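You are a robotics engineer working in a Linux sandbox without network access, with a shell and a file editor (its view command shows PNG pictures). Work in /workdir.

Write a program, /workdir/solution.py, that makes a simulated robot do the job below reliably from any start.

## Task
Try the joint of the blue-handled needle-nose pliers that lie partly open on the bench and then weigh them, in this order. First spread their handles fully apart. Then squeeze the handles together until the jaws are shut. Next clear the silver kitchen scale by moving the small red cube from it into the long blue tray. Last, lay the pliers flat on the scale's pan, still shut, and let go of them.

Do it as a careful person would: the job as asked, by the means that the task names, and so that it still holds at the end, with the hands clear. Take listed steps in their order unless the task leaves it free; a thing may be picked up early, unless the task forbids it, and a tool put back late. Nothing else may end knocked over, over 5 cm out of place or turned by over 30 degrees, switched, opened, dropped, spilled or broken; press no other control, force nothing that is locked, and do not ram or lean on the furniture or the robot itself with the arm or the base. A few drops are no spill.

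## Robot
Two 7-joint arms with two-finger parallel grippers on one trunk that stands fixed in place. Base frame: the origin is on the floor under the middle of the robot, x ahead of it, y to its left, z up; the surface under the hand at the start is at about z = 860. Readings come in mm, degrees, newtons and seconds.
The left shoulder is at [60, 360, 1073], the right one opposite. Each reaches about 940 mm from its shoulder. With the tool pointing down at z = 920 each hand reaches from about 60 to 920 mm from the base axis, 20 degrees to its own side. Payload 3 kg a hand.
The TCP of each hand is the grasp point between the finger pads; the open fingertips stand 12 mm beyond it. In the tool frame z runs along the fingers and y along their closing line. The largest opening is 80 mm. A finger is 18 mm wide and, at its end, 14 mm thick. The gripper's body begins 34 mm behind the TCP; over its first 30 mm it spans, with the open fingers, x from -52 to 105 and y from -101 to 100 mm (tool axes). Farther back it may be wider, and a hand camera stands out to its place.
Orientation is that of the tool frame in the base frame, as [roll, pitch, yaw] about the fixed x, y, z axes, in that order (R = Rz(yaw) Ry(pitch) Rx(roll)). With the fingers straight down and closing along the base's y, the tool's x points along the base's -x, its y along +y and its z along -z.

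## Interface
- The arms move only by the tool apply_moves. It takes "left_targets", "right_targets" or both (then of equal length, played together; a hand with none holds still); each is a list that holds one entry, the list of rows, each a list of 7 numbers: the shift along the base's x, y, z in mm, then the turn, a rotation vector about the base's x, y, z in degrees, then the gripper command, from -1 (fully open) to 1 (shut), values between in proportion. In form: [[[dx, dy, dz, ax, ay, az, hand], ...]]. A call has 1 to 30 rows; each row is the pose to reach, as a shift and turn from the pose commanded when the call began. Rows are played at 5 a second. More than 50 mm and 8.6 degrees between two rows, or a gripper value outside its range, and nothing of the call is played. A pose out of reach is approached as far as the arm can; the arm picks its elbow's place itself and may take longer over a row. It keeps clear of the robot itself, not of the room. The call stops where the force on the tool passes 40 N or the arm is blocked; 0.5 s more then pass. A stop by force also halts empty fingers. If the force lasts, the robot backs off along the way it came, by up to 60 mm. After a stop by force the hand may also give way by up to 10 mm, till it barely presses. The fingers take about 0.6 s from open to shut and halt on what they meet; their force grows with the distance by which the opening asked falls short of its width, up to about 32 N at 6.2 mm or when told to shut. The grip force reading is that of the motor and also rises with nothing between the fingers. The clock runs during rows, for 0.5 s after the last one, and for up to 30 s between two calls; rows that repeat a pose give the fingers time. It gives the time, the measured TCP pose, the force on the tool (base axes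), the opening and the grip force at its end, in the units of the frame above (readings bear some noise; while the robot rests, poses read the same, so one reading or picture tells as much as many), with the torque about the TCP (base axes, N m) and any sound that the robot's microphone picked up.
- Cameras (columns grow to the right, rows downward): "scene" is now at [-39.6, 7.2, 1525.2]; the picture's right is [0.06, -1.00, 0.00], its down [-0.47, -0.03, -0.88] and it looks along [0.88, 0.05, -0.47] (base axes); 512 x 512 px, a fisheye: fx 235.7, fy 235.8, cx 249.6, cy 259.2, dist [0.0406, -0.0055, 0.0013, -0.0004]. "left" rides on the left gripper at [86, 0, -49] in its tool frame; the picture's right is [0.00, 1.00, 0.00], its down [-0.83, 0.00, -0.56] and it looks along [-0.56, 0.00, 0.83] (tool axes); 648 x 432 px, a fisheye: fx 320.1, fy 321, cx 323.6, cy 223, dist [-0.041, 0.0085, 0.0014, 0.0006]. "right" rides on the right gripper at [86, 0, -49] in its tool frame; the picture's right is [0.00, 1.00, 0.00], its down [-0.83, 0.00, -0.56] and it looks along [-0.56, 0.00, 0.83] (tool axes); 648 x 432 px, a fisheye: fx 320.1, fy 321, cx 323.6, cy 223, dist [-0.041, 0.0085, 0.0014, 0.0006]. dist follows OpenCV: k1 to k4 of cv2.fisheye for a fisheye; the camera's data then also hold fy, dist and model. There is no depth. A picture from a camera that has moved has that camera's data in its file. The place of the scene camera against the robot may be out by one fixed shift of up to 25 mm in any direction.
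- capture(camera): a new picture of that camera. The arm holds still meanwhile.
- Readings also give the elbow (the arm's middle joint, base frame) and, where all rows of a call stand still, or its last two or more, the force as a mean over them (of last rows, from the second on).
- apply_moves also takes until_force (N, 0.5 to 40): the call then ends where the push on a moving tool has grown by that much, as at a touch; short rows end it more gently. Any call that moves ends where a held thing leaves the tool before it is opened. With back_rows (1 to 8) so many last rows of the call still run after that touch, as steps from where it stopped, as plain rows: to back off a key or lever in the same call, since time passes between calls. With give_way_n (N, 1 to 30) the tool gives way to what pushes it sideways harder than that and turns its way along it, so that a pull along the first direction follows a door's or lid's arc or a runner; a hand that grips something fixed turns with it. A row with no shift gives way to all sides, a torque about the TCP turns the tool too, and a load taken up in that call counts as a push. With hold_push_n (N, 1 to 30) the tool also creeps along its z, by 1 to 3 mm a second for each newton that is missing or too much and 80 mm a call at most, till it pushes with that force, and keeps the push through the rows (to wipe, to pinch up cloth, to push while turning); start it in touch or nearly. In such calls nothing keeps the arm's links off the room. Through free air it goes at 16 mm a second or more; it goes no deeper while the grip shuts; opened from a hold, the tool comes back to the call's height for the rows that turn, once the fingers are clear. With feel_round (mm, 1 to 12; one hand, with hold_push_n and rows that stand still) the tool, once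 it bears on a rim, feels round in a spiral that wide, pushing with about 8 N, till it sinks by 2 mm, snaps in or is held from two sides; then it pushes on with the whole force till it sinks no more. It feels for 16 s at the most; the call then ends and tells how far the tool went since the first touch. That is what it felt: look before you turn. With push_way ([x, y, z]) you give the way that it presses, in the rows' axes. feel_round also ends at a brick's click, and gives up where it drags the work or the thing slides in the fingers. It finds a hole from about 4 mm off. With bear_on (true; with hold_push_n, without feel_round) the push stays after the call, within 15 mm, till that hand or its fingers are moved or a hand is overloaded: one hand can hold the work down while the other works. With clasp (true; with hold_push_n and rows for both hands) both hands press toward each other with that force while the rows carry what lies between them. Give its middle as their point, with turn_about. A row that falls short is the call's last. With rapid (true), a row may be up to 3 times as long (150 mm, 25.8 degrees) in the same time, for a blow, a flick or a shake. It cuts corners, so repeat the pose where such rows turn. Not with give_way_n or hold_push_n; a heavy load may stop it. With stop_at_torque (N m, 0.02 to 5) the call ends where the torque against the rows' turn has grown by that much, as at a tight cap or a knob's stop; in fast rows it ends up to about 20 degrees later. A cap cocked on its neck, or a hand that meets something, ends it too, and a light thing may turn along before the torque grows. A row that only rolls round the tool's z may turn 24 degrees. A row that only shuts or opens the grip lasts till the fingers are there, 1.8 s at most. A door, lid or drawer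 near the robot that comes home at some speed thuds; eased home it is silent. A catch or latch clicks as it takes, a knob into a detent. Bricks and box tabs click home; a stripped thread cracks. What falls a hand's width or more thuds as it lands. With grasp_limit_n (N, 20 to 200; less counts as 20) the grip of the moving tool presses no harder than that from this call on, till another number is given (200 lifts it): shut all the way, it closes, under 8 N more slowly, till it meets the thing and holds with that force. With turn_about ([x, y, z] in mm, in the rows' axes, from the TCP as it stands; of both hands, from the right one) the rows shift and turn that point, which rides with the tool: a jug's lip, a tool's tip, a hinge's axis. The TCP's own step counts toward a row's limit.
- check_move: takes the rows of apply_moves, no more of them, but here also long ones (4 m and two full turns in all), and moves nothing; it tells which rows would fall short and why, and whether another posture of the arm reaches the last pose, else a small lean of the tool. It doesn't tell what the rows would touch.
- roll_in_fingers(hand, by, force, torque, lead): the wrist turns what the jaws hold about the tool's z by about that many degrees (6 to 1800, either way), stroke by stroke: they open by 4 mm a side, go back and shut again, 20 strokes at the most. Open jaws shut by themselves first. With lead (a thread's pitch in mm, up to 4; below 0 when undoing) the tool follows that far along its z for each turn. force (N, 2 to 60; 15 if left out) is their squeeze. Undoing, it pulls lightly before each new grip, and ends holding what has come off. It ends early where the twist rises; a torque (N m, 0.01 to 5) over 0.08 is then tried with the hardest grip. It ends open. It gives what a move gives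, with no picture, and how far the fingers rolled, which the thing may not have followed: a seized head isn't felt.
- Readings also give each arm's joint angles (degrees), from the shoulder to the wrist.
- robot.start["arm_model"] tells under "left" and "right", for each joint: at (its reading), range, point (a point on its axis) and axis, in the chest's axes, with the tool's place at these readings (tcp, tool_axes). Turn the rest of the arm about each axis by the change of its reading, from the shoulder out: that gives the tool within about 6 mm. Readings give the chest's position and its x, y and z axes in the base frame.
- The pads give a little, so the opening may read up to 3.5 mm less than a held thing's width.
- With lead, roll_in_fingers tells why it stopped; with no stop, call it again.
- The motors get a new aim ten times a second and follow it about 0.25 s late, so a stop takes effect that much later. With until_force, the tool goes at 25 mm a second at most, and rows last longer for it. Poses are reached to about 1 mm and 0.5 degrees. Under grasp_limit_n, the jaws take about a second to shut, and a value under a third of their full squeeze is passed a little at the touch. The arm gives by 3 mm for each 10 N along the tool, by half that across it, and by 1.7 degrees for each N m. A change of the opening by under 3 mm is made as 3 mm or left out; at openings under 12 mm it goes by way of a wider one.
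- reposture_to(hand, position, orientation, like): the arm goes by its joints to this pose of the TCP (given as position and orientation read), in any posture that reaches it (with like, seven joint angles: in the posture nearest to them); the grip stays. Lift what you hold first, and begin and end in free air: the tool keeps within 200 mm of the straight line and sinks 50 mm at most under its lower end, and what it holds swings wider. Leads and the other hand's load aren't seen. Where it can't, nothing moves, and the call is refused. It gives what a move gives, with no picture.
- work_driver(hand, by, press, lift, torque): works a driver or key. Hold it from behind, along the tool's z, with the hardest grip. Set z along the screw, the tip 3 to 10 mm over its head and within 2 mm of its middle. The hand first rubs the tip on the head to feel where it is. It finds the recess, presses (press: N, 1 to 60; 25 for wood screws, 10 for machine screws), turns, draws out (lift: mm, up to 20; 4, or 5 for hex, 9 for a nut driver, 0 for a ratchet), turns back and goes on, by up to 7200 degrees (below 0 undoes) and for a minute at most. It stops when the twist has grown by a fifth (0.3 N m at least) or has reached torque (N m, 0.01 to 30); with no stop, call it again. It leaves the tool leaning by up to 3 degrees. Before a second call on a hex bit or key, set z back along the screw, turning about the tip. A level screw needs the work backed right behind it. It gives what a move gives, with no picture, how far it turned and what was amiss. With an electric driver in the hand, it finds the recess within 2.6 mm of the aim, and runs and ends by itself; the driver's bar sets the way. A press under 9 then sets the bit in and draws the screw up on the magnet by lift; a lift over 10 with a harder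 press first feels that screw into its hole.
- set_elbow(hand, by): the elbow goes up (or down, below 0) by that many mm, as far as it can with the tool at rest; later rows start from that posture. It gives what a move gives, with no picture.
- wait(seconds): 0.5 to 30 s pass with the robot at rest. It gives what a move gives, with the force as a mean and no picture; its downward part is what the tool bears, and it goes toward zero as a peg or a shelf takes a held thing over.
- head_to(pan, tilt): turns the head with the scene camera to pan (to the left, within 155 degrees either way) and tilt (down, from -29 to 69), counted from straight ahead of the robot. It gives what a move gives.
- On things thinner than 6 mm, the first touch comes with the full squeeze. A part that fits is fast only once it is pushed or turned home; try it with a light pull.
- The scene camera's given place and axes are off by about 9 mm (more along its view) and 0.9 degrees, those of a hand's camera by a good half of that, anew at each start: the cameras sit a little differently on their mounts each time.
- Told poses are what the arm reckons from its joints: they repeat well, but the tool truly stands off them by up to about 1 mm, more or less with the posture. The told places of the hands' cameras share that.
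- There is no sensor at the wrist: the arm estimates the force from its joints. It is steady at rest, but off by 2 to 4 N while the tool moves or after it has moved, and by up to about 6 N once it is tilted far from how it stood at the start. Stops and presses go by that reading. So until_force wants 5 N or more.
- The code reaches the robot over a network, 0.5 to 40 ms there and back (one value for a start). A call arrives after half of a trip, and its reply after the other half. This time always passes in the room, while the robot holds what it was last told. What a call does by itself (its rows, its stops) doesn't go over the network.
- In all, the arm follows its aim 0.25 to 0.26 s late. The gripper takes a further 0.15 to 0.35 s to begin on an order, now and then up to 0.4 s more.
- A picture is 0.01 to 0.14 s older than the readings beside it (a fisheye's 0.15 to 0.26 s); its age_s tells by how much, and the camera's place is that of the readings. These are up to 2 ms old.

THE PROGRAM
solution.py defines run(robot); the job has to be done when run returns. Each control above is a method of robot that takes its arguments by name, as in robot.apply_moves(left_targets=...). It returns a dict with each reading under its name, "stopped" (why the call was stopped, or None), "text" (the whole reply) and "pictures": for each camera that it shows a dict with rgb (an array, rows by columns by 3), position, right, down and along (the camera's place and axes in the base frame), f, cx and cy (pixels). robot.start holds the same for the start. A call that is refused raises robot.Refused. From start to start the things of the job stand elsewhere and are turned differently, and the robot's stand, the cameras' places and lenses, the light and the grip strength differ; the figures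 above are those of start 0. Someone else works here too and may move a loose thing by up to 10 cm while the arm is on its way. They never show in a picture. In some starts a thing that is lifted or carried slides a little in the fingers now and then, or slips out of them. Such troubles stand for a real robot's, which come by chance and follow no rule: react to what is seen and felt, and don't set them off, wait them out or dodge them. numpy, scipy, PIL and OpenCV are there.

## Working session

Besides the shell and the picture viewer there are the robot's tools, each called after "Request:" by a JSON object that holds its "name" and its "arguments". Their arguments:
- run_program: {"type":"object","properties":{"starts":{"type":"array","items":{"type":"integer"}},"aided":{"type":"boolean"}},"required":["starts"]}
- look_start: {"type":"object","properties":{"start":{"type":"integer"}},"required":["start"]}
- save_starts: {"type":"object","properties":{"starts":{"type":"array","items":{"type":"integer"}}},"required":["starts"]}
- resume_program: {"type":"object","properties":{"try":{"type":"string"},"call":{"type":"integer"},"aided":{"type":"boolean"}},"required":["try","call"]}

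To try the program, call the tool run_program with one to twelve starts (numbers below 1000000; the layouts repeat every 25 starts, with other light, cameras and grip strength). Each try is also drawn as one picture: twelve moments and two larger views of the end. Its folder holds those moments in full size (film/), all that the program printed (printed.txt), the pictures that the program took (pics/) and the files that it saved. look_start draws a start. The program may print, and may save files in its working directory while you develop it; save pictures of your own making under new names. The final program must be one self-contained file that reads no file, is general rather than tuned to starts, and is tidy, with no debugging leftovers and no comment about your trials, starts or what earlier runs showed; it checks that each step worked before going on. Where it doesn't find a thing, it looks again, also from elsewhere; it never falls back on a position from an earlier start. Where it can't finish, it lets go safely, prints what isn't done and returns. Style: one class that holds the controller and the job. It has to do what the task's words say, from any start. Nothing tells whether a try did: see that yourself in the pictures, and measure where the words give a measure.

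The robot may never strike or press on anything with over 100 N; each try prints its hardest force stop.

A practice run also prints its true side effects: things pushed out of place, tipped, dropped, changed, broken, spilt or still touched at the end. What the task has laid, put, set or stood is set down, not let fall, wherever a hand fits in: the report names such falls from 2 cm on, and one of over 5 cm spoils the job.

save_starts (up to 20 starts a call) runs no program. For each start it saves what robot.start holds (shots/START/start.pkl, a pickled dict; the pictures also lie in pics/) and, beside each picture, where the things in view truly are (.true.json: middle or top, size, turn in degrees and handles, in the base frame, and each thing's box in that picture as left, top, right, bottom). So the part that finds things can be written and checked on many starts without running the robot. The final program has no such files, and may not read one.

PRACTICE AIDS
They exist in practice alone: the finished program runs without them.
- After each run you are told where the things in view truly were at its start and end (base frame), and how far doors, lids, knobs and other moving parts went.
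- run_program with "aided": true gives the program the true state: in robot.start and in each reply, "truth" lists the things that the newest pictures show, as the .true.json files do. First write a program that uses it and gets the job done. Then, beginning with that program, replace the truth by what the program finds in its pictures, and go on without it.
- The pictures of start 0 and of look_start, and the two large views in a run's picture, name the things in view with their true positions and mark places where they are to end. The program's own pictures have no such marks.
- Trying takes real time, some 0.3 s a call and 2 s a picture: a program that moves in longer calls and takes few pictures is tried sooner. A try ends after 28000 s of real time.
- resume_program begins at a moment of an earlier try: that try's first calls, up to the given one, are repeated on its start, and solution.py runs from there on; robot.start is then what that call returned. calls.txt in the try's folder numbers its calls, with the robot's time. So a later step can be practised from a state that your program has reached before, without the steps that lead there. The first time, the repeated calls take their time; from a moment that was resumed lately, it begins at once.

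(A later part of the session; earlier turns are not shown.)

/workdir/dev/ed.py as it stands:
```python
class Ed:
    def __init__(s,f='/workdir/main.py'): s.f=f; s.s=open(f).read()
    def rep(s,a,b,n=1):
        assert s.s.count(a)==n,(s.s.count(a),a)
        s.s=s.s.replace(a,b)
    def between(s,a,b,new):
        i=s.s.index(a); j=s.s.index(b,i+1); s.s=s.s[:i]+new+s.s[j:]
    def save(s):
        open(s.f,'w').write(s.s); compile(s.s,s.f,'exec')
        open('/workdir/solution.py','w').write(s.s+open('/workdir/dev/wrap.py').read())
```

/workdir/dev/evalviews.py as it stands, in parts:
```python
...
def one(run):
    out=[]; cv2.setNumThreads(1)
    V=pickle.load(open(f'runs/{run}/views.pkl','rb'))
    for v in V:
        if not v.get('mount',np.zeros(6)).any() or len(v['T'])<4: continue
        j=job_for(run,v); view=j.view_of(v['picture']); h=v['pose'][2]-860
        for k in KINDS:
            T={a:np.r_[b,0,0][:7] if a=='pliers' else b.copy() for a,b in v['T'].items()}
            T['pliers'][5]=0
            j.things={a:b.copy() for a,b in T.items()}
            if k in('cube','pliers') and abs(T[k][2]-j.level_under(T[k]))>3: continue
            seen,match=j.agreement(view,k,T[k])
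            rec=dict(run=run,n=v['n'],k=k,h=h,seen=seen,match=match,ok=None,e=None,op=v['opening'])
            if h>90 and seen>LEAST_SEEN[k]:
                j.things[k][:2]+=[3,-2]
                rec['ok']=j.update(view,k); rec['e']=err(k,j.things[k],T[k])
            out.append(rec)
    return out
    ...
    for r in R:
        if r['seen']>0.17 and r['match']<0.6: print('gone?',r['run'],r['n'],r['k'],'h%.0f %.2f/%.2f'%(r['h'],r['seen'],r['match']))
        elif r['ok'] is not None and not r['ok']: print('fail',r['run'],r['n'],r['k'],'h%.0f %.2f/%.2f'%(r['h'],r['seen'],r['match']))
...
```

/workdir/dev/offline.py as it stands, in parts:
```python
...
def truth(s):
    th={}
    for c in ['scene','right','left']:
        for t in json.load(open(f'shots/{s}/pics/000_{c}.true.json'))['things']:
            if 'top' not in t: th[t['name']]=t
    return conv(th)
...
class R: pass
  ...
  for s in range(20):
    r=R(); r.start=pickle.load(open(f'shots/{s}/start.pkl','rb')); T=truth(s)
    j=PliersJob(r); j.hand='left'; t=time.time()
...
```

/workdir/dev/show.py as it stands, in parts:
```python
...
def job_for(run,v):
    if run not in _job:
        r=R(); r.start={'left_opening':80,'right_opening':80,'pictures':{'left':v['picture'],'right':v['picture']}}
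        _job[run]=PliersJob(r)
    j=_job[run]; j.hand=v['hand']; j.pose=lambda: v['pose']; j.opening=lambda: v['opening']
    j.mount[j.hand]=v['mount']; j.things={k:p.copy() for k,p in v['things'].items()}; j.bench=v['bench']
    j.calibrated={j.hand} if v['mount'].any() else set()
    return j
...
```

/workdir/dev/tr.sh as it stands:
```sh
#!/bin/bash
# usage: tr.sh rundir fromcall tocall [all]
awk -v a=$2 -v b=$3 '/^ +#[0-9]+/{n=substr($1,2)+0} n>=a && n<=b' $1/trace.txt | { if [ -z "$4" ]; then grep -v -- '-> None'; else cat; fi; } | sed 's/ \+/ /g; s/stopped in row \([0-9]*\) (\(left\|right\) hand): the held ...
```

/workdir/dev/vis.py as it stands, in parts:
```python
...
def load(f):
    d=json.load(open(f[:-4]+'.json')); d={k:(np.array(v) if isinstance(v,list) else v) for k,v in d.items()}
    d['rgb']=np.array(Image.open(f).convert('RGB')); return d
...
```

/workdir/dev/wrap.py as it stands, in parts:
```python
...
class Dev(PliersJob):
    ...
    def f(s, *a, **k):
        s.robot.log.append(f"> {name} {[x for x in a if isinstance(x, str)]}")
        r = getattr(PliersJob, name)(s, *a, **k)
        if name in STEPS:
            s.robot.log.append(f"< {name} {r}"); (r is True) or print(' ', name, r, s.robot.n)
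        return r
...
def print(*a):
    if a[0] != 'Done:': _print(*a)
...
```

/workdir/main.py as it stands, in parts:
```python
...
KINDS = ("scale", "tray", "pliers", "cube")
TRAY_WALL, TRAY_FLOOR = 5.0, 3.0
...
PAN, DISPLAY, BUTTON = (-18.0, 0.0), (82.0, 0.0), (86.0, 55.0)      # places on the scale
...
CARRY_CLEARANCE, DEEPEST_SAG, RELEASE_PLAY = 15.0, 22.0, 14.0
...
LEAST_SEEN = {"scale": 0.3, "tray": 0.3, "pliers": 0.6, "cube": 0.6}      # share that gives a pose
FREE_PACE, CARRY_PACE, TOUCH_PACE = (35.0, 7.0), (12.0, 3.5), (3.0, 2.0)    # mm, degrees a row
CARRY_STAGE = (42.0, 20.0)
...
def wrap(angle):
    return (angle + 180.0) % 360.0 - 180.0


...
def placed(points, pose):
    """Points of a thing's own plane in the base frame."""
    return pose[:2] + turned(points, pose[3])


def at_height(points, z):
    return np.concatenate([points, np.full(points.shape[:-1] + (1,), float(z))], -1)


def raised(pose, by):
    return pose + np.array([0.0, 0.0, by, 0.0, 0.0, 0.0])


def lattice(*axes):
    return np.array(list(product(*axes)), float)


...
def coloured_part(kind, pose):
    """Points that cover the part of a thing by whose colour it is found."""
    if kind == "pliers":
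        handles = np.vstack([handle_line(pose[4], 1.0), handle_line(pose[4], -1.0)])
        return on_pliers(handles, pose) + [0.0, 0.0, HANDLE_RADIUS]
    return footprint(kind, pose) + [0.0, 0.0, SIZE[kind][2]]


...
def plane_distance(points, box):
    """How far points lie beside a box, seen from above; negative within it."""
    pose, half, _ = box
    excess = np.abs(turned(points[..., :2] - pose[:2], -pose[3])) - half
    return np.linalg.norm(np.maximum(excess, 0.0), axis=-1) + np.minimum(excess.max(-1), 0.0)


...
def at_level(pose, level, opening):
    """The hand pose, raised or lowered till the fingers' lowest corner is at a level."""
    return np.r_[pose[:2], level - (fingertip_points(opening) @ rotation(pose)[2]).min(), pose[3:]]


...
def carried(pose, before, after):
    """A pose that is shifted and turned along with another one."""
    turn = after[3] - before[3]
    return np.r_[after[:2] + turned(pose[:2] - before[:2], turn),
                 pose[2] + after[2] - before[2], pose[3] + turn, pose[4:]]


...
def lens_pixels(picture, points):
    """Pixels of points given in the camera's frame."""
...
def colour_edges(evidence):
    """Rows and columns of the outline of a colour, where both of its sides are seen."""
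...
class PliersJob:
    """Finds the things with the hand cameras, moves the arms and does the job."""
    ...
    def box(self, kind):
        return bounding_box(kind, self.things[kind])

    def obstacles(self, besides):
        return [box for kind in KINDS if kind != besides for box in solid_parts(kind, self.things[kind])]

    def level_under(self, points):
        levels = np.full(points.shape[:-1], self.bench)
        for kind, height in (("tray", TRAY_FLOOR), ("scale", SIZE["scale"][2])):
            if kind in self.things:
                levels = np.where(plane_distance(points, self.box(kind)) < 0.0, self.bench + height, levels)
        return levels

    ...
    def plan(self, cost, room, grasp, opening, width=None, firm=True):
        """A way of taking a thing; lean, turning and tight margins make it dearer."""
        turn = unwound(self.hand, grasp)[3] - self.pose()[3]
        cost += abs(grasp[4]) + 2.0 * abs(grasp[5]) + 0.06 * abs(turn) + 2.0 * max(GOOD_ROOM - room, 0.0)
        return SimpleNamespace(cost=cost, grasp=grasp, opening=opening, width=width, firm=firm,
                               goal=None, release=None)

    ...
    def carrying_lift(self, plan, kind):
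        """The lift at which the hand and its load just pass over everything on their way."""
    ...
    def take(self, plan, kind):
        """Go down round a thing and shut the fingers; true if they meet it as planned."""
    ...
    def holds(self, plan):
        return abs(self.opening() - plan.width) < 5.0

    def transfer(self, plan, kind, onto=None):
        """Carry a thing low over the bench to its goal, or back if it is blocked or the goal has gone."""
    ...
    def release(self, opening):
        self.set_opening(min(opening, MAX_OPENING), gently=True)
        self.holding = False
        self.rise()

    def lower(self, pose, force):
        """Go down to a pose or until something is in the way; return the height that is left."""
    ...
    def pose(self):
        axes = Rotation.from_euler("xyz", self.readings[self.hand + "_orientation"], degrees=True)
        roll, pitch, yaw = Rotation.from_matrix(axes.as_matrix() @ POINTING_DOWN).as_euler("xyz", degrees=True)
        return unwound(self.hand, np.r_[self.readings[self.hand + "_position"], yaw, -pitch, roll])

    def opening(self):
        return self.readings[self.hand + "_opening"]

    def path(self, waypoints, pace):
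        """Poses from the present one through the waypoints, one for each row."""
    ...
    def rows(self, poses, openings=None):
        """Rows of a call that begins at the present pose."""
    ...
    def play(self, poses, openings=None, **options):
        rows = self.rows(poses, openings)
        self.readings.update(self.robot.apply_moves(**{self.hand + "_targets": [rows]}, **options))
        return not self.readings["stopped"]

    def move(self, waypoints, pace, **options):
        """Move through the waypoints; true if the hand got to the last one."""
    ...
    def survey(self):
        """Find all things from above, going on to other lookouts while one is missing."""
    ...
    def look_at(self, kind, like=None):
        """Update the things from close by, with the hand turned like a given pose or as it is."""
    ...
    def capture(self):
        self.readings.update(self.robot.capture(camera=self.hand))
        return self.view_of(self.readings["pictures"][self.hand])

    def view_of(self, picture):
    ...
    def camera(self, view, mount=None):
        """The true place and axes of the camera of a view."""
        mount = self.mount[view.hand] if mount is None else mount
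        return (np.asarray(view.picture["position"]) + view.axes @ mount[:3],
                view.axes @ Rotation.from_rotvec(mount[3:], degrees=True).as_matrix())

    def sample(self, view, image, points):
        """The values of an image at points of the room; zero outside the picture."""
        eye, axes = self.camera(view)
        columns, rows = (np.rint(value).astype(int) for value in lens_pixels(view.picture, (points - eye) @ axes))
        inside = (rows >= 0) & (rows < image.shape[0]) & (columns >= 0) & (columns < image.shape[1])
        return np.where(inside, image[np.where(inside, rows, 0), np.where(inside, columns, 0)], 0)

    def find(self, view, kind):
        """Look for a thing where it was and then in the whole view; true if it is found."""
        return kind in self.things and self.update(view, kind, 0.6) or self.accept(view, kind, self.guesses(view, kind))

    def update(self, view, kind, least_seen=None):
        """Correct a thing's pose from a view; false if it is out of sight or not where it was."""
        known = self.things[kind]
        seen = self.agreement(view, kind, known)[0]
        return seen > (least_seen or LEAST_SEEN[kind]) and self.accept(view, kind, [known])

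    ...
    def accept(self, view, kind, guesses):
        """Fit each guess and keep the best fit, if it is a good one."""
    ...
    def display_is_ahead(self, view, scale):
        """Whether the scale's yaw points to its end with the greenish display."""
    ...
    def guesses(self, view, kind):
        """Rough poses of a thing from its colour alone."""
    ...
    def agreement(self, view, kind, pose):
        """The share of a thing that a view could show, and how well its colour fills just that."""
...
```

```bash
cd /workdir && cat > /tmp/e2.py <<'EOF'
import sys; sys.path.insert(0,'/workdir/dev')
from ed import Ed
e=Ed()
e.rep("""        edges = {kind: rays[colour_edges(evidence[kind])] for kind in KINDS}
""","""        edges = {kind: rays[colour_edges(evidence[kind] * (rays @ axes[2] < -0.35))] for kind in KINDS}
""")
e.between("    def update(self","    def accept(self",'''    def update(self, view, kind, least_seen=None):
        """Correct a thing's pose from a view that looks down on enough of it; false if it is not there."""
        points = coloured_part(kind, self.things[kind])
        rays = points - self.camera(view)[0]
        seen = (self.sample(view, view.evidence[kind], points) != 0) & (rays[:, 2] < -0.5 * np.linalg.norm(rays, axis=1))
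        return seen.mean() > (least_seen or LEAST_SEEN[kind]) and self.accept(view, kind, [self.things[kind]])

    def has_gone(self, view, kind):
        seen, match = self.agreement(view, kind, self.things[kind])
        return seen > 0.3 and match < 0.35

''')
e.rep("""        if self.holds(plan) and not arrived:
""","""        if self.holds(plan) and not arrived:
            self.failed_grasps.append(plan.grasp)
""")
e.save()
EOF
python /tmp/e2.py; sed -i "s/if h>90 and seen>LEAST_SEEN\[k\]:/if h>90:/; s/rec\['ok'\]=j.update(view,k); /j.accept=lambda *a,j=j,rec=rec:(rec.__setitem__('tried',1),PliersJob.accept(j,*a))[1]; ok=j.update(view,k); rec['ok']=bool(ok) if 'tried' in rec else None; /; s/r\['seen'\]>0.17 and r\['match'\]<0.6/r['seen']>0.3 and r['match']<0.6/" dev/evalviews.py; python dev/evalviews.py '009*' '006*' | head -50
```

```text
scale high 45 fail 0 rms [2.5 2.2 0.4 0.5] max [4.9 6.3 0.7 1.7]
scale close 85 fail 0 rms [2.2 2.2 0.3 0.8] max [6.4 5.2 0.7 3.5]
tray high 47 fail 0 rms [2.9 3.6 0.4 0.5] max [5.2 9.8 0.7 1.6]
tray close 46 fail 0 rms [3.  1.6 0.4 0.4] max [6.9 4.4 0.7 0.8]
pliers high 47 fail 0 rms [1.1 1.7 1.1 0.6 0.6 0.2 0.2] max [2.9 4.9 6.7 2.1 1.1 1.2 0.9]
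pliers close 137 fail 0 rms [0.9 1.1 0.6 0.4 0.8 0.4 0.2] max [2.4 3.4 4.1 1.2 2.1 2.9 1.8]
cube high 47 fail 0 rms [1.8 2.1 0.7 1. ] max [5.9 7.6 1.6 3.4]
cube close 52 fail 0 rms [0.8 1.4 0.5 0.6] max [2.6 6.5 1.6 1.8]
err 006_start3 85 cube h101 1.00/0.81 [ 0.8 -6.5 -0.5  1.5]
gone? 006_start4 160 pliers h40 0.62/0.47
gone? 009_start2 142 cube h68 1.00/0.59
gone? 009_start3 57 cube h69 1.00/0.58
gone? 009_start3 93 cube h68 1.00/0.58
gone? 009_start3 105 cube h69 1.00/0.59
gone? 009_start3 117 cube h69 1.00/0.54
gone? 009_start3 129 cube h68 1.00/0.57
```

Request:
{"name": "run_program", "arguments": {"starts": [3,2,16,10,7,17], "aided": true}}

```text
start 3: the program ran to its end; ended at 201 s after 141 calls; force stops 0; side effects: test cube tipped; picture: runs/010_start3/film.png
truly, at the start (base frame, mm): pliers handle middle [719.0, -82.0, 865.0], turned to 11.6 degrees (shut 0.0, open 30.0); test cube middle [755.0, 71.0, 893.0], turned 136.0 degrees; parts tray top [720.0, -215.0, 863.0], turned -180.0 degrees; needle-nose pliers middle [705.0, -52.0, 865.0], turned 13.0 degrees; kitchen scale pan top [700.0, 112.0, 878.0], turned 180.0 degrees; kitchen scale tare button middle [645.0, 216.0, 879.0], slid to -0.0 (shut 0.0, open 2.0); parts tray middle [720.0, -215.0, 872.0], turned -180.0 degrees; kitchen scale middle [700.0, 130.0, 869.0], turned 180.0 degrees; failed print middle [831.0, -380.0, 871.0], turned -180.0 degrees; hex driver middle [828.0, 330.0, 866.0], turned 180.0 degrees
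truly, at the end (base frame, mm): pliers handle middle [715.0, 112.0, 883.0], turned to 0.0 degrees (shut 0.0, open 30.0); test cube middle [628.0, -214.0, 879.0], turned -144.0 degrees; parts tray top [720.0, -215.0, 863.0], turned -180.0 degrees; needle-nose pliers middle [690.0, 122.0, 883.0], turned 45.0 degrees; kitchen scale pan top [700.0, 112.0, 878.0], turned -180.0 degrees; exhaust switch middle [637.0, -729.0, 1174.0], turned to -12.0 degrees (shut -12.0, open 12.0); kitchen scale middle [700.0, 130.0, 869.0], turned -180.0 degrees; kitchen scale tare button middle [645.0, 216.0, 879.0], slid to -0.0 (shut 0.0, open 2.0); failed print middle [850.0, -100.0, 871.0], turned 180.0 degrees; parts tray middle [720.0, -215.0, 872.0], turned -180.0 degrees; meter dial middle [464.0, -855.0, 1038.0], turned to 0.0 degrees (shut -60.0, open 60.0)
truly, parts that move: pliers handle turns from 0 (shut) to 30 (open) degrees: 11.6 at the start, -0 to 30 on the way, 0 at the end; kitchen scale tare button slides from 0 (shut) to 2 (open) mm: -0 at the start, -0 to -0 on the way, -0 at the end; meter dial turns from -60 (shut) to 60 (open) degrees: 0 at the start, 0 to 0 on the way, 0 at the end; dryer dial turns from -50 (shut) to 50 (open) degrees: -50 at the start, -50 to -50 on the way, -50 at the end; top tool cabinet drawer slides from 0 (shut) to 375 (open) mm: 0 at the start, 0 to 0 on the way, 0 at the end; dryer start button slides from 0 (shut) to 3 (open) mm: -0 at the start, -0 to -0 on the way, -0 at the end; dryer lid turns from 0 (shut) to 100 (open) degrees: -0 at the start, -0 to -0 on the way, -0 at the end; second tool cabinet drawer slides from 0 (shut) to 375 (open) mm: 0 at the start, 0 to 0 on the way, 0 at the end
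  spread_handles True 23
  squeeze_handles True 50
  ! 69 the held thing left the tool; 
  clear_scale False 75
  clear_scale True 96
  ! 107 the held thing left the tool; 
  weigh_pliers False 113
  weigh_pliers True 139

start 2: the program ran to its end; ended at 159 s after 119 calls; force stops 0; side effects: none; picture: runs/010_start2/film.png
truly, at the start (base frame, mm): pliers handle middle [805.0, 17.0, 865.0], turned to 11.6 degrees (shut 0.0, open 30.0); test cube middle [866.0, 202.0, 893.0], turned 107.0 degrees; parts tray top [820.0, -115.0, 863.0], turned -180.0 degrees; needle-nose pliers middle [804.0, 50.0, 865.0], turned -9.0 degrees; kitchen scale pan top [800.0, 212.0, 878.0], turned -180.0 degrees; kitchen scale tare button middle [745.0, 316.0, 879.0], slid to -0.0 (shut 0.0, open 2.0); parts tray middle [820.0, -115.0, 872.0], turned -180.0 degrees; kitchen scale middle [800.0, 230.0, 869.0], turned -180.0 degrees; failed print middle [931.0, -280.0, 871.0], turned -180.0 degrees; dryer dial middle [991.0, -200.0, 887.0], turned to -50.0 degrees (shut -50.0, open 50.0); fresh desiccant sachet middle [930.0, -390.0, 868.0]; failed print middle [950.0, 0.0, 871.0], turned 180.0 degrees; dryer start button middle [1019.0, -370.0, 912.0], slid to -0.0 (shut 0.0, open 3.0); hex driver middle [928.0, 430.0, 866.0], turned 180.0 degrees
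truly, at the end (base frame, mm): pliers handle middle [814.0, 207.0, 883.0], turned to 0.0 degrees (shut 0.0, open 30.0); test cube middle [724.0, -115.0, 879.0], turned 17.0 degrees; parts tray top [820.0, -115.0, 863.0], turned -180.0 degrees; needle-nose pliers middle [790.0, 217.0, 883.0], turned 45.0 degrees; kitchen scale pan top [800.0, 212.0, 878.0], turned -180.0 degrees; meter dial middle [564.0, -755.0, 1038.0], turned to 0.0 degrees (shut -60.0, open 60.0); parts tray middle [820.0, -115.0, 872.0], turned -180.0 degrees; multimeter middle [565.0, -776.0, 1022.0], turned 178.0 degrees; plain carton middle [579.0, -767.0, 971.0], turned -140.0 degrees; stickered carton middle [548.0, -747.0, 929.0], turned -173.0 degrees; kitchen scale middle [800.0, 230.0, 869.0], turned -180.0 degrees
truly, parts that move: pliers handle turns from 0 (shut) to 30 (open) degrees: 11.6 at the start, -0 to 30 on the way, 0 at the end; kitchen scale tare button slides from 0 (shut) to 2 (open) mm: -0 at the start, -0 to -0 on the way, -0 at the end; dryer dial turns from -50 (shut) to 50 (open) degrees: -50 at the start, -50 to -50 on the way, -50 at the end; dryer start button slides from 0 (shut) to 3 (open) mm: -0 at the start, -0 to -0 on the way, -0 at the end; meter dial turns from -60 (shut) to 60 (open) degrees: 0 at the start, 0 to 0 on the way, 0 at the end; top tool cabinet drawer slides from 0 (shut) to 375 (open) mm: 0 at the start, 0 to 0 on the way, 0 at the end; second tool cabinet drawer slides from 0 (shut) to 375 (open) mm: 0 at the start, 0 to 0 on the way, 0 at the end
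  back_off False 17
  move_pliers_aside None 19
  spread_handles True 35
  squeeze_handles True 62
  clear_scale True 89
  weigh_pliers True 117

start 16: the program ran to its end; ended at 162 s after 125 calls; force stops 0; side effects: none; picture: runs/010_start16/film.png
truly, at the start (base frame, mm): pliers handle middle [655.0, 31.0, 865.0], turned to 11.6 degrees (shut 0.0, open 30.0); test cube middle [682.0, 85.0, 893.0], turned 141.0 degrees; parts tray top [720.0, -165.0, 863.0], turned 180.0 degrees; needle-nose pliers middle [647.0, -2.0, 865.0], turned 155.0 degrees; kitchen scale pan top [700.0, 162.0, 878.0], turned 180.0 degrees; kitchen scale tare button middle [645.0, 266.0, 879.0], slid to -0.0 (shut 0.0, open 2.0); kitchen scale middle [700.0, 180.0, 869.0], turned 180.0 degrees; parts tray middle [720.0, -165.0, 872.0], turned 180.0 degrees; hex driver middle [829.0, 380.0, 866.0], turned 180.0 degrees; ball bearing middle [830.0, 480.0, 863.0], turned 180.0 degrees
truly, at the end (base frame, mm): pliers handle middle [703.0, 179.0, 883.0], turned to 0.0 degrees (shut 0.0, open 30.0); test cube middle [659.0, -166.0, 879.0], turned 110.0 degrees; parts tray top [720.0, -165.0, 863.0], turned 180.0 degrees; needle-nose pliers middle [693.0, 154.0, 883.0], turned 135.0 degrees; kitchen scale pan top [700.0, 162.0, 878.0], turned 180.0 degrees; exhaust switch middle [637.0, -679.0, 1174.0], turned to -12.0 degrees (shut -12.0, open 12.0); kitchen scale middle [700.0, 180.0, 869.0], turned 180.0 degrees; parts tray middle [720.0, -165.0, 872.0], turned 180.0 degrees; failed print middle [850.0, -50.0, 871.0], turned 180.0 degrees; meter dial middle [464.0, -805.0, 1038.0], turned to 0.0 degrees (shut -60.0, open 60.0); kitchen scale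 tare button middle [645.0, 266.0, 879.0], slid to -0.0 (shut 0.0, open 2.0); multimeter middle [464.0, -826.0, 1022.0], turned 178.0 degrees; plain carton middle [479.0, -817.0, 971.0], turned -140.0 degrees; stickered carton middle [448.0, -797.0, 929.0], turned -173.0 degrees
truly, parts that move: pliers handle turns from 0 (shut) to 30 (open) degrees: 11.6 at the start, -0 to 30 on the way, 0 at the end; kitchen scale tare button slides from 0 (shut) to 2 (open) mm: -0 at the start, -0 to -0 on the way, -0 at the end; exhaust switch turns from -12 (shut) to 12 (open) degrees: -12 at the start, -12 to -12 on the way, -12 at the end; meter dial turns from -60 (shut) to 60 (open) degrees: 0 at the start, 0 to 0 on the way, 0 at the end; dryer dial turns from -50 (shut) to 50 (open) degrees: -50 at the start, -50 to -50 on the way, -50 at the end; top tool cabinet drawer slides from 0 (shut) to 375 (open) mm: 0 at the start, 0 to 0 on the way, 0 at the end; second tool cabinet drawer slides from 0 (shut) to 375 (open) mm: 0 at the start, 0 to 0 on the way, 0 at the end; dryer start button slides from 0 (shut) to 3 (open) mm: -0 at the start, -0 to -0 on the way, -0 at the end
  move_pliers_aside None 28
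  spread_handles True 44
  squeeze_handles True 71
  clear_scale True 95
  weigh_pliers True 123

start 10: the program ran to its end; ended at 175 s after 127 calls; force stops 0; side effects: none; picture: runs/010_start10/film.png
truly, at the start (base frame, mm): pliers handle middle [731.0, -43.0, 865.0], turned to 11.6 degrees (shut 0.0, open 30.0); test cube middle [728.0, 242.0, 893.0], turned 53.0 degrees; parts tray top [770.0, -165.0, 863.0], turned 180.0 degrees; needle-nose pliers middle [751.0, -16.0, 865.0], turned -48.0 degrees; kitchen scale pan top [750.0, 162.0, 878.0], turned 180.0 degrees; kitchen scale tare button middle [695.0, 266.0, 879.0], slid to -0.0 (shut 0.0, open 2.0); kitchen scale middle [750.0, 180.0, 869.0], turned 180.0 degrees; parts tray middle [770.0, -165.0, 872.0], turned 180.0 degrees; hex driver middle [879.0, 380.0, 866.0], turned 180.0 degrees
truly, at the end (base frame, mm): pliers handle middle [743.0, 184.0, 884.0], turned to -0.0 degrees (shut 0.0, open 30.0); test cube middle [702.0, -163.0, 879.0], turned 23.0 degrees; parts tray top [770.0, -165.0, 863.0], turned 180.0 degrees; needle-nose pliers middle [754.0, 209.0, 884.0], turned -46.0 degrees; kitchen scale pan top [750.0, 162.0, 878.0], turned 180.0 degrees; kitchen scale middle [750.0, 180.0, 869.0], turned 180.0 degrees; parts tray middle [770.0, -165.0, 872.0], turned 180.0 degrees; meter dial middle [514.0, -805.0, 1038.0], turned to 0.0 degrees (shut -60.0, open 60.0); kitchen scale tare button middle [695.0, 266.0, 879.0], slid to -0.0 (shut 0.0, open 2.0); failed print middle [900.0, -50.0, 871.0], turned 180.0 degrees; multimeter middle [514.0, -826.0, 1022.0], turned 178.0 degrees; plain carton middle [529.0, -817.0, 971.0], turned -140.0 degrees
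truly, parts that move: pliers handle turns from 0 (shut) to 30 (open) degrees: 11.6 at the start, -0 to 30 on the way, -0 at the end; kitchen scale tare button slides from 0 (shut) to 2 (open) mm: -0 at the start, -0 to 0.3 on the way, -0 at the end; dryer dial turns from -50 (shut) to 50 (open) degrees: -50 at the start, -50 to -50 on the way, -50 at the end; top tool cabinet drawer slides from 0 (shut) to 375 (open) mm: 0 at the start, 0 to 0 on the way, 0 at the end; dryer start button slides from 0 (shut) to 3 (open) mm: -0 at the start, -0 to -0 on the way, -0 at the end; second tool cabinet drawer slides from 0 (shut) to 375 (open) mm: 0 at the start, 0 to 0 on the way, 0 at the end; dryer lid turns from 0 (shut) to 100 (open) degrees: -0 at the start, -0 to -0 on the way, -0 at the end; meter dial turns from -60 (shut) to 60 (open) degrees: 0 at the start, 0 to 0 on the way, 0 at the end
  move_pliers_aside None 26
  spread_handles True 42
  squeeze_handles True 69
  clear_scale True 97
  weigh_pliers True 125

start 7: the program ran to its end; ended at 155 s after 107 calls; force stops 0; side effects: none; picture: runs/010_start7/film.png
truly, at the start (base frame, mm): pliers handle middle [734.0, -74.0, 865.0], turned to 11.6 degrees (shut 0.0, open 30.0); test cube middle [813.0, 144.0, 893.0], turned 159.0 degrees; parts tray top [758.0, -291.0, 863.0], turned -58.0 degrees; needle-nose pliers middle [722.0, -42.0, 865.0], turned 9.0 degrees; kitchen scale pan top [800.0, 112.0, 878.0], turned 180.0 degrees; kitchen scale tare button middle [745.0, 216.0, 879.0], slid to -0.0 (shut 0.0, open 2.0); kitchen scale middle [800.0, 130.0, 869.0], turned 180.0 degrees; hex driver middle [929.0, 330.0, 866.0], turned 180.0 degrees; parts tray middle [758.0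, -291.0, 872.0], turned -58.0 degrees
truly, at the end (base frame, mm): pliers handle middle [818.0, 108.0, 883.0], turned to 0.0 degrees (shut 0.0, open 30.0); test cube middle [693.0, -193.0, 879.0], turned 159.0 degrees; parts tray top [758.0, -291.0, 863.0], turned -58.0 degrees; needle-nose pliers middle [793.0, 118.0, 883.0], turned 45.0 degrees; kitchen scale pan top [800.0, 112.0, 878.0], turned 180.0 degrees; kitchen scale middle [800.0, 130.0, 869.0], turned 180.0 degrees; kitchen scale tare button middle [745.0, 216.0, 879.0], slid to -0.0 (shut 0.0, open 2.0)
truly, parts that move: pliers handle turns from 0 (shut) to 30 (open) degrees: 11.6 at the start, -0 to 30 on the way, 0 at the end; kitchen scale tare button slides from 0 (shut) to 2 (open) mm: -0 at the start, -0 to -0 on the way, -0 at the end; dryer dial turns from -50 (shut) to 50 (open) degrees: -50 at the start, -50 to -50 on the way, -50 at the end; top tool cabinet drawer slides from 0 (shut) to 375 (open) mm: 0 at the start, 0 to 0 on the way, 0 at the end; dryer start button slides from 0 (shut) to 3 (open) mm: -0 at the start, -0 to -0 on the way, -0 at the end; second tool cabinet drawer slides from 0 (shut) to 375 (open) mm: 0 at the start, 0 to 0 on the way, 0 at the end
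  spread_handles True 23
  squeeze_handles True 50
  clear_scale True 77
  weigh_pliers True 105

start 17: the program ran to its end; ended at 181 s after 125 calls; force stops 0; side effects: none; picture: runs/010_start17/film.png
truly, at the start (base frame, mm): pliers handle middle [790.0, -6.0, 865.0], turned to 11.6 degrees (shut 0.0, open 30.0); test cube middle [755.0, 155.0, 893.0], turned 66.0 degrees; parts tray top [820.0, -165.0, 863.0], turned -180.0 degrees; needle-nose pliers middle [819.0, -22.0, 865.0], turned -130.0 degrees; kitchen scale pan top [800.0, 162.0, 878.0], turned 180.0 degrees; kitchen scale tare button middle [745.0, 266.0, 879.0], slid to -0.0 (shut 0.0, open 2.0); parts tray middle [820.0, -165.0, 872.0], turned -180.0 degrees; kitchen scale middle [800.0, 180.0, 869.0], turned 180.0 degrees
truly, at the end (base frame, mm): pliers handle middle [786.0, 169.0, 883.0], turned to 0.0 degrees (shut 0.0, open 30.0); test cube middle [725.0, -164.0, 879.0], turned 36.0 degrees; parts tray top [820.0, -165.0, 863.0], turned -180.0 degrees; needle-nose pliers middle [810.0, 159.0, 883.0], turned -135.0 degrees; kitchen scale pan top [800.0, 162.0, 878.0], turned 180.0 degrees; kitchen scale middle [800.0, 180.0, 869.0], turned 180.0 degrees; parts tray middle [820.0, -165.0, 872.0], turned -180.0 degrees; meter dial middle [564.0, -805.0, 1038.0], turned to 0.0 degrees (shut -60.0, open 60.0); kitchen scale tare button middle [745.0, 266.0, 879.0], slid to -0.0 (shut 0.0, open 2.0); multimeter middle [565.0, -826.0, 1022.0], turned 178.0 degrees
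truly, parts that move: pliers handle turns from 0 (shut) to 30 (open) degrees: 11.6 at the start, 0 to 30 on the way, 0 at the end; kitchen scale tare button slides from 0 (shut) to 2 (open) mm: -0 at the start, -0 to -0 on the way, -0 at the end; meter dial turns from -60 (shut) to 60 (open) degrees: 0 at the start, 0 to 0 on the way, 0 at the end; dryer dial turns from -50 (shut) to 50 (open) degrees: -50 at the start, -50 to -50 on the way, -50 at the end; top tool cabinet drawer slides from 0 (shut) to 375 (open) mm: 0 at the start, 0 to 0 on the way, 0 at the end; second tool cabinet drawer slides from 0 (shut) to 375 (open) mm: 0 at the start, 0 to 0 on the way, 0 at the end; dryer start button slides from 0 (shut) to 3 (open) mm: -0 at the start, -0 to -0 on the way, -0 at the end
  move_pliers_aside None 26
  spread_handles True 42
  squeeze_handles True 69
  clear_scale True 95
  weigh_pliers True 123
```

```bash
cd /workdir && grep -n -E "^  scale" runs/010_start10/trace.txt | head -4; python - <<'EOF'
import sys,glob,os; sys.path.insert(0,'dev')
from show import *
tiles=[]
for run in sorted(os.path.basename(p) for p in glob.glob('runs/010_*')+glob.glob('runs/006_start[1456]')):
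    V=pickle.load(open(f'runs/{run}/views.pkl','rb'))
    v=V[0]; j=job_for(run,v); view=j.view_of(v['picture']); T=v['T']['scale']
    g=np.stack(np.meshgrid(np.arange(-130,130,0.8),np.arange(-105,105,0.8)),-1)
    eye,axes=j.camera(view); c,r=lens_pixels(view.picture,(at_height(placed(g,T),878)-eye)@axes)
    t=Image.fromarray(cv2.remap(v['picture']['rgb'],c.astype(np.float32),r.astype(np.float32),cv2.INTER_CUBIC)); ImageDraw.Draw(t).text((3,3),run,fill=(255,0,0)); tiles.append(np.array(t))
while len(tiles)%4: tiles.append(tiles[0]*0)
Image.fromarray(np.vstack([np.hstack(tiles[i:i+4]) for i in range(0,len(tiles),4)])).save('/tmp/a.png')
EOF
```

```text
5:  scale 1 True [744.8 184.1 860.  269.3] err [ -5.2   4.1   0.  179.3] 0.91/1.00
20:  scale 1 True [750.  180.5 860.  269.6] err [ -0.    0.5  -0.  179.6] 0.91/1.00
76:  scale 1 True [750.2 181.4 860.1 269.7] err [  0.2   1.4   0.1 179.7] 0.32/1.00
129:  scale 1 True [748.9 179.  860.1 269.2] err [ -1.1  -1.    0.1 179.2] 0.78/0.99
```

View /tmp/a.png

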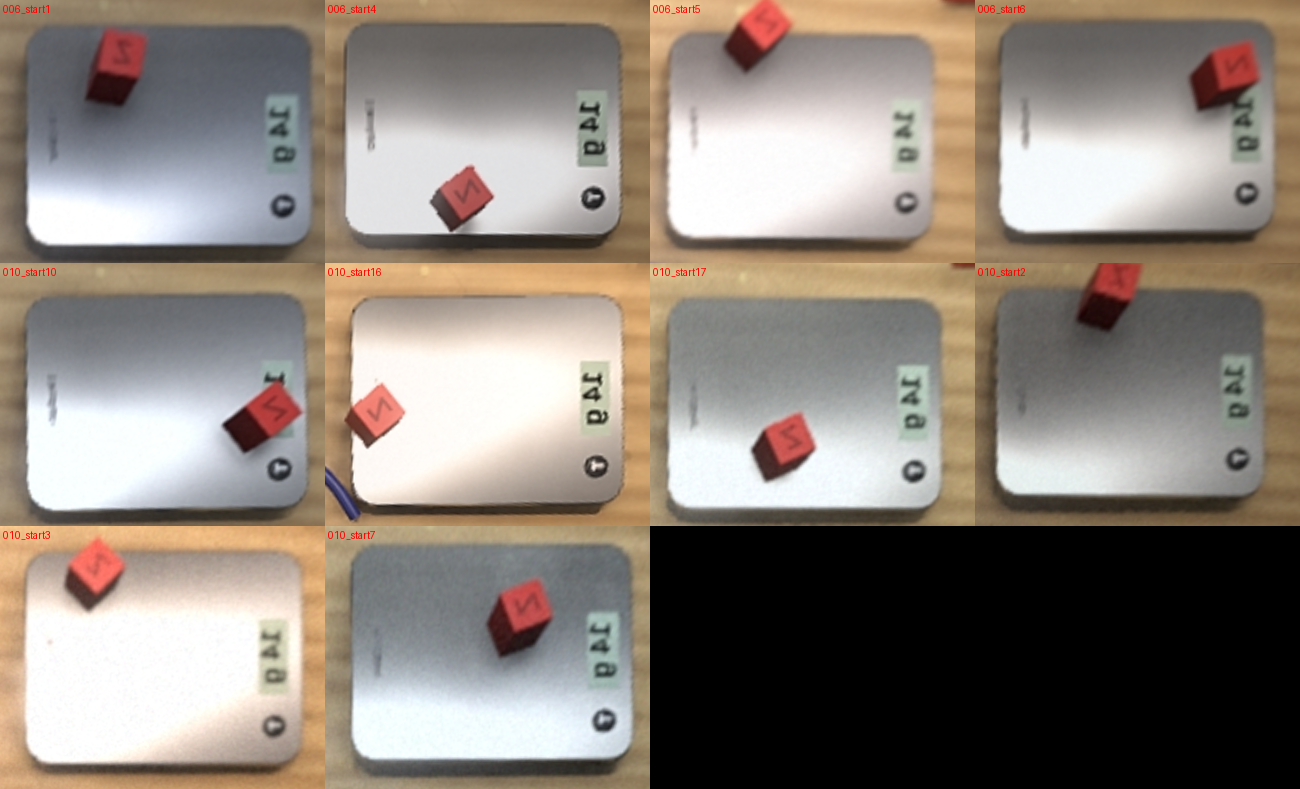

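```bash
cd /workdir && cat > dev/carries.py <<'EOF'
import re,sys,glob,numpy as np
np.set_printoptions(precision=0,suppress=True,linewidth=200)
def nums(s): return np.array([float(x) for x in re.findall(r'-?\d+\.?\d*',s)])
for d in sorted(p for a in sys.argv[1:] for p in glob.glob(f'runs/{a}')):
    try: L=open(d+'/trace.txt').read().split('\n')
    except: continue
    kind=None; rows=[]
    for l in L+['> release']:
        if l.startswith('> transfer'): kind='C' if 'cube' in l else 'P'; rows=[]
        elif l.startswith('> release') or l.startswith('> back_off'):
            if kind and rows:
                r0=rows[0]; s=' '.join(f"{r[0]}:{np.abs(r[1]-r0[1])[:2].max():.0f},{(r[1]-r0[1])[2]:.0f},{r[3]:.0f}°,{r[2]-r0[2]:.1f}" for r in rows if np.abs(r[1]-r0[1]).max()>2.5 or abs(r[2]-r0[2])>0.5 or r[3]>2)
                print(d[5:],kind,f'w{r0[2]} #{r0[0]}-{rows[-1][0]}',s[:230])
            kind=None
        elif kind and l.lstrip().startswith('#'):
            m=re.match(r'\s*#(\d+) t\S+ \d+r (\[.*?\]) (\[.*?\]) F\S.*?op(\S+) gf(\S+) .*P(\[.*?\]) C(\[.*?\])',l)
            if not m or float(m[5])<20: continue
            pos,ori=nums(m[2]),nums(m[3]); T=nums(m[6] if kind=='P' else m[7]); a=np.radians(ori[2]); rel=T[:3]-pos
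            rel=np.array([rel[0]*np.cos(a)+rel[1]*np.sin(a),-rel[0]*np.sin(a)+rel[1]*np.cos(a),rel[2]])
            rows.append((int(m[1]),rel,float(m[4]),T[5] if kind=='P' else 0))
EOF
python dev/carries.py '009*' '010*'; dev/tr.sh runs/010_start3 62 70 | cut -c1-200
```

```text
009_start2 P w10.4 #17-20 
009_start2 C w30.0 #89-105 91:0,-21,0°,-1.1 92:1,-21,0°,-1.5 93:1,-21,0°,-1.5 94:1,-21,0°,-1.5 95:0,-22,0°,-1.5 96:0,-21,0°,-1.5 97:0,-21,0°,-1.5 98:1,-21,0°,-1.5 99:0,-21,0°,-1.5 100:1,-22,0°,-1.5 101:0,-21,0°,-1.5 103:0,-21,0°,-1.5 104:1,-21,0°,-1.5 105:0
009_start3 C w29.9 #132-137 137:66,-40,0°,-29.9
009_start4 C w30.0 #60-72 
009_start5 P w10.3 #16-20 
009_start5 C w30.0 #77-90 
009_start5 P w14.6 #103-119 105:1,-1,3°,0.0 107:1,-1,3°,0.0 109:1,-1,3°,0.0 111:1,-1,3°,0.0 113:1,-1,3°,0.0 115:0,0,3°,0.0 118:1,-0,3°,0.0
009_start5 P w14.6 #150-154 154:11,-40,0°,-14.6
009_start5 P w14.8 #170-176 171:0,-1,8°,0.0 173:1,-2,11°,0.2 175:1,-2,12°,0.2
009_start5 P w55.6 #192-210 
010_start10 C w30.0 #79-93 
010_start10 P w56.0 #107-121 
010_start16 P w9.9 #16-24 
010_start16 C w29.9 #81-91 
010_start16 P w14.5 #104-119 
010_start17 C w30.0 #80-91 
010_start17 P w14.7 #105-116 
010_start2 C w30.0 #72-85 
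010_start2 P w14.4 #98-113 
010_start3 C w29.9 #60-69 61:0,-20,0°,-1.3 62:0,-21,0°,-1.3 63:0,-22,0°,-1.3 64:0,-23,0°,-1.3 65:1,-22,0°,-1.3 66:1,-24,0°,-1.3 67:1,-25,0°,-1.3 68:1,-25,0°,-1.3 69:51,-62,0°,-29.9
010_start3 C w29.2 #85-92 86:0,-5,0°,0.0 87:0,-4,0°,0.0 88:0,-5,0°,0.0 89:1,-5,0°,0.0 91:0,-4,0°,0.0 92:0,-4,0°,0.0
010_start3 P w14.6 #105-106 
010_start3 P w14.6 #122-135 
010_start7 C w30.0 #60-73 
010_start7 P w14.5 #86-101 
 #62 t83.1 3r [755.0 73.4 942.8] [-179.8 19.6 136.2] F[0.9 -0.2 0.2] op28.6 gf35.3 P[677 -71 860 10 -0 0 0] C[757 71 901 137]
 #63 t84.6 5r [742.8 38.3 943.0] [180.0 20.0 132.6] F[-0.3 0.2 0.7] op28.6 gf35.6 P[677 -71 860 10 -0 0 0] C[744 36 900 133]
 #64 t86.2 5r [731.3 3.8 942.7] [179.9 20.1 128.4] F[0.5 0.8 1.2] op28.6 gf34.9 P[677 -71 860 10 -0 0 0] C[733 1 899 128]
 #65 t87.7 5r [718.4 -33.9 942.1] [179.9 20.1 124.9] F[0.2 0.2 1.2] op28.6 gf35.0 P[677 -71 860 10 -0 0 0] C[720 -36 899 125]
 #66 t89.2 5r [707.5 -68.6 943.6] [-180.0 20.0 121.3] F[-0.1 1.5 -0.2] op28.6 gf34.7 P[677 -71 860 10 -0 0 0] C[708 -71 898 121]
 #67 t90.7 5r [694.5 -104.3 942.0] [-179.9 20.0 117.2] F[0.5 1.7 -0.4] op28.6 gf35.0 P[677 -71 860 10 -0 0 0] C[ 695 -106 896 117]
 #68 t92.2 5r [683.2 -140.2 943.2] [-179.8 19.9 113.8] F[-0.2 0.9 1.5] op28.6 gf35.6 P[677 -71 860 10 -0 0 0] C[ 684 -142 897 114]
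 #69 t93.1 5r [674.0 -167.4 943.4] [179.8 20.1 110.8] F[0.4 -0.3 0.9] op0.0 gf27.2 LEFT@4 P[677 -71 860 10 -0 0 0] C[ 683 -112 860 -148]
> release []
 #70 t96.6 14r [673.7 -167.7 943.4] [179.8 20.1 110.7] F[0.2 -0.2 1.2] op43.9 gf0.0 P[677 -71 860 10 -0 0 0] C[ 683 -112 860 -148]
```

```bash
cd /workdir && cat > /tmp/e3.py <<'EOF'
import sys; sys.path.insert(0,'/workdir/dev')
from ed import Ed
e=Ed()
e.between("    def transfer(self","    def sag(self",'''    def transfer(self, plan, kind, onto=None):
        """Take a thing, carry it and set it down; if it does not get to its goal, look at all anew."""
        if not self.take(plan, kind):
            return
        start = self.things[kind]
        arrived = self.carry(plan, kind, onto)
        if self.holds(plan):
            self.lower(at_level(self.pose(), self.level_under(self.pose()[:2]) - 1.0, plan.width), 6.0)
            self.things[kind] = carried(start, plan.grasp, self.pose())
        self.release(plan.width + RELEASE_PLAY)
        if not arrived:
            self.survey()

    def carry(self, plan, kind, onto):
        """Carry the load low and in stages; true if it gets over its goal.

        A load that sags is carried higher, but a cube that has slid goes no farther than it must.
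        The load is brought back if the way is blocked or the goal has gone.
        """
        start, gripped, extra = self.things[kind], self.opening(), 0.0
        over_start = raised(plan.grasp, self.carrying_lift(plan, kind))
        over_goal = raised(plan.release, over_start[2] - plan.release[2])
        for stage in self.path([over_start, over_goal], CARRY_STAGE):
            moved = self.move([raised(stage, extra)], CARRY_PACE)
            self.things[kind] = carried(start, plan.grasp, self.pose())
            if not self.holds(plan):
                return False
            if not moved:
                break
            sag = self.sag(kind, gripped)
            if kind == "cube" and sag > 0.0 and self.cube_may_rest(self.things[kind]):
                return False
            if sag > extra + 7.0:
                extra = sag
                self.move([raised(stage, extra)], CARRY_PACE)
        else:
            if onto is None or not self.has_gone(self.capture(), onto):
                return True
        self.failed_grasps.append(plan.grasp)
        self.move([raised(over_start, extra)], CARRY_PACE)
        return False

''')
e.rep('''    def cube_plans(self, hand):
''','''    def cube_may_rest(self, pose):
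        """Whether there is flat ground for the cube under a pose."""
        gaps = [plane_distance(pose, box) for box in self.obstacles("cube")]
        return min(gaps[1:]) > 24.0 and not -8.0 < plane_distance(pose, self.box("scale")) < 24.0

    def cube_plans(self, hand):
''')
e.rep('''        goals = [(0.003 * along ** 2, np.r_[placed([along, 0.0], tray), tray[2] + TRAY_FLOOR, cube[3] + turn])
                 for along, turn in product(range(-120, 121, 30), range(-150, 181, 30))]
''','''        goals = []
        for along in range(-120, 121, 30):
            place = placed([along, 0.0], tray)
            way = np.linspace(cube[:2], place, int(np.linalg.norm(place - cube[:2]) / 5.0) + 2)
            cost = 0.002 * along ** 2 + 1.5 * sum(not self.cube_may_rest(point) for point in way)
            goals += [(cost, np.r_[place, tray[2] + TRAY_FLOOR, cube[3] + turn]) for turn in range(-150, 181, 30)]
''')
e.rep('''        """Where something lies close by, the cube is taken higher up, askew or with less play."""
''','''        """Where something lies close by, the cube is taken higher up, askew or with less play.

        Its way should lead over flat ground, on which it would not tumble if it fell.
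        """
''')
e.rep('''        gaps = [plane_distance(pose, box) for box in self.obstacles("cube")]
        return min(gaps[1:]) > 24.0 and not -8.0 < plane_distance(pose, self.box("scale")) < 24.0
''','''        scale, *others = (plane_distance(pose, box) for box in self.obstacles("cube"))
        return min(others) > 24.0 and not -8.0 < scale < 24.0
''')
e.rep('''        pose = max(good, key=lambda entry: entry[0])[1]
        if kind == "scale":
            pose[3] += 0.0 if self.display_is_ahead(view, pose) else 180.0
        self.things[kind] = pose
        return True
''','''        self.things[kind] = max(good, key=lambda entry: entry[0])[1]
        return True
''')
e.between("    def display_is_ahead(self","    def guesses(self",'''    def orient_scale(self, view):
        """Point the scale's yaw to its end with the greenish display and the dark button."""
        scale = self.things["scale"]
        image = np.log(cv2.blur(view.picture["rgb"], (3, 3)) + 5.0)
        square = lattice(np.linspace(-1.0, 1.0, 15), np.linspace(-1.0, 1.0, 15))
        scores = []
        for way in (1.0, -1.0):
            display, button = (at_height(placed(way * zone, scale), self.box("scale")[2])
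                               for zone in (DISPLAY + square * [11.0, 30.0], BUTTON + square * 15.0))
            greenness = self.sample(view, image @ [-0.5, 1.0, -0.5], display)
            darkest, brightest = np.percentile(self.sample(view, image[..., 1], button), [8, 70])
            covered = (self.sample(view, view.evidence["cube"], button) >= 0).any()
            scores.append(8.0 * np.percentile(greenness, 92) + (0.0 if covered else brightest - darkest))
        scale[3] += 180.0 * np.argmax(scores)

''')
e.between("    def find(self","    def update(self",'''    def find(self, view, kind):
        """Look for a thing where it was and then in the whole view; true if it is found."""
        found = kind in self.things and self.update(view, kind, 0.6) or self.accept(view, kind, self.guesses(view, kind))
        if found and kind == "scale":
            self.orient_scale(view)
        return found

''')
e.rep('''            self.transfer(plan, "cube", onto="tray")
            self.look_at("cube")
''','''            self.transfer(plan, "cube", onto="tray")
''')
e.rep('''        """Take a thing, carry it and set it down; if it does not get to its goal, look at all anew."""
''','''        """Take a thing, carry it, set it down and look at everything anew."""
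''')
e.rep('''        arrived = self.carry(plan, kind, onto)
        if self.holds''','''        self.carry(plan, kind, onto)
        if self.holds''')
e.rep('''        if not arrived:
            self.survey()

    def carry''','''        self.survey()

    def carry''')
e.rep('''"""Carry the load low and in stages; true if it gets over its goal.''','''"""Carry the load to over its goal, low and in stages.''')
e.rep('''            if not self.holds(plan):
                return False
            if not moved:''','''            if not self.holds(plan):
                return
            if not moved:''')
e.rep('''self.cube_may_rest(self.things[kind]):
                return False''','''self.cube_may_rest(self.things[kind]):
                return''')
e.rep('''onto):
                return True
        self.failed_grasps.append(plan.grasp)
        self.move([raised(over_start, extra)], CARRY_PACE)
        return False
''','''onto):
                return
        self.failed_grasps.append(plan.grasp)
        self.move([raised(over_start, extra)], CARRY_PACE)
''')
e.save()
EOF
python /tmp/e3.py && cat > dev/orient.py <<'EOF'
import sys,glob,os; sys.path.insert(0,'dev')
from show import *
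import offline
src=open('main.py').read().replace("scale[3] += 180.0 * np.argmax(scores)","return scores"); ns={}; exec(src,ns); f=ns['PliersJob'].orient_scale
out=[]
for s in range(20):
    r=R(); r.start=pickle.load(open(f'shots/{s}/start.pkl','rb')); T=offline.truth(s)
    j=PliersJob(r); j.hand='left'; v=j.view_of(r.start['pictures']['left']); j.find(v,'scale'); 
    if abs(wrap(j.things['scale'][3]-T['scale'][3]))>90: print('WRONG',s)
    out.append((s,)+tuple(np.round(f(j,v),2)))
for run in sorted(os.path.basename(p) for p in glob.glob('runs/01*')+glob.glob('runs/006_start*')):
    for v in pickle.load(open(f'runs/{run}/views.pkl','rb')):
        if v['pose'][2]<1150: continue
        j=job_for(run,v); view=j.view_of(v['picture']); j.things={}; j.find(view,'scale')
        if abs(wrap(j.things['scale'][3]-v['T']['scale'][3]))>90: print('WRONG',run,v['n'])
        out.append((f"{run}:{v['n']}",)+tuple(np.round(f(j,view),2)))
out.sort(key=lambda o:o[1]-o[2]); print(len(out)); [print(*o) for o in out[:8]]
EOF
python dev/orient.py
```

```text
Traceback (most recent call last):
  File "/workdir/dev/orient.py", line 15, in <module>
    if abs(wrap(j.things['scale'][3]-v['T']['scale'][3]))>90: print('WRONG',run,v['n'])
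                ~~~~~~~~^^^^^^^^^
KeyError: 'scale'
```

```bash
cd /workdir && sed -i "s/        if abs(wrap(j.things\['scale'\]\[3\]-v/        if 'scale' not in j.things: print('NOSCALE',run,v['n'],j.agreement(view,'scale',v['T']['scale']),v['pose']); continue\n&/" dev/orient.py && python dev/orient.py
```

```text
NOSCALE 006_start4 145 (np.float64(0.05853174603174603), np.float64(0.5853658536585366)) [ 640.6   -0.7 1200.2    0.     0.2   -0.2]
NOSCALE 006_start4 167 (np.float64(0.06845238095238096), np.float64(0.75)) [ 639.8   -0.2 1199.7    0.1   -0.    -0.1]
61
006_start4:169 0.73 0.24
006_start4:147 0.73 0.08
006_start5:3 0.9 0.14
5 0.67 -0.11
010_start3:111 1.09 0.3
9 1.06 0.26
006_start3:87 1.07 0.27
006_start3:106 1.1 0.3
```

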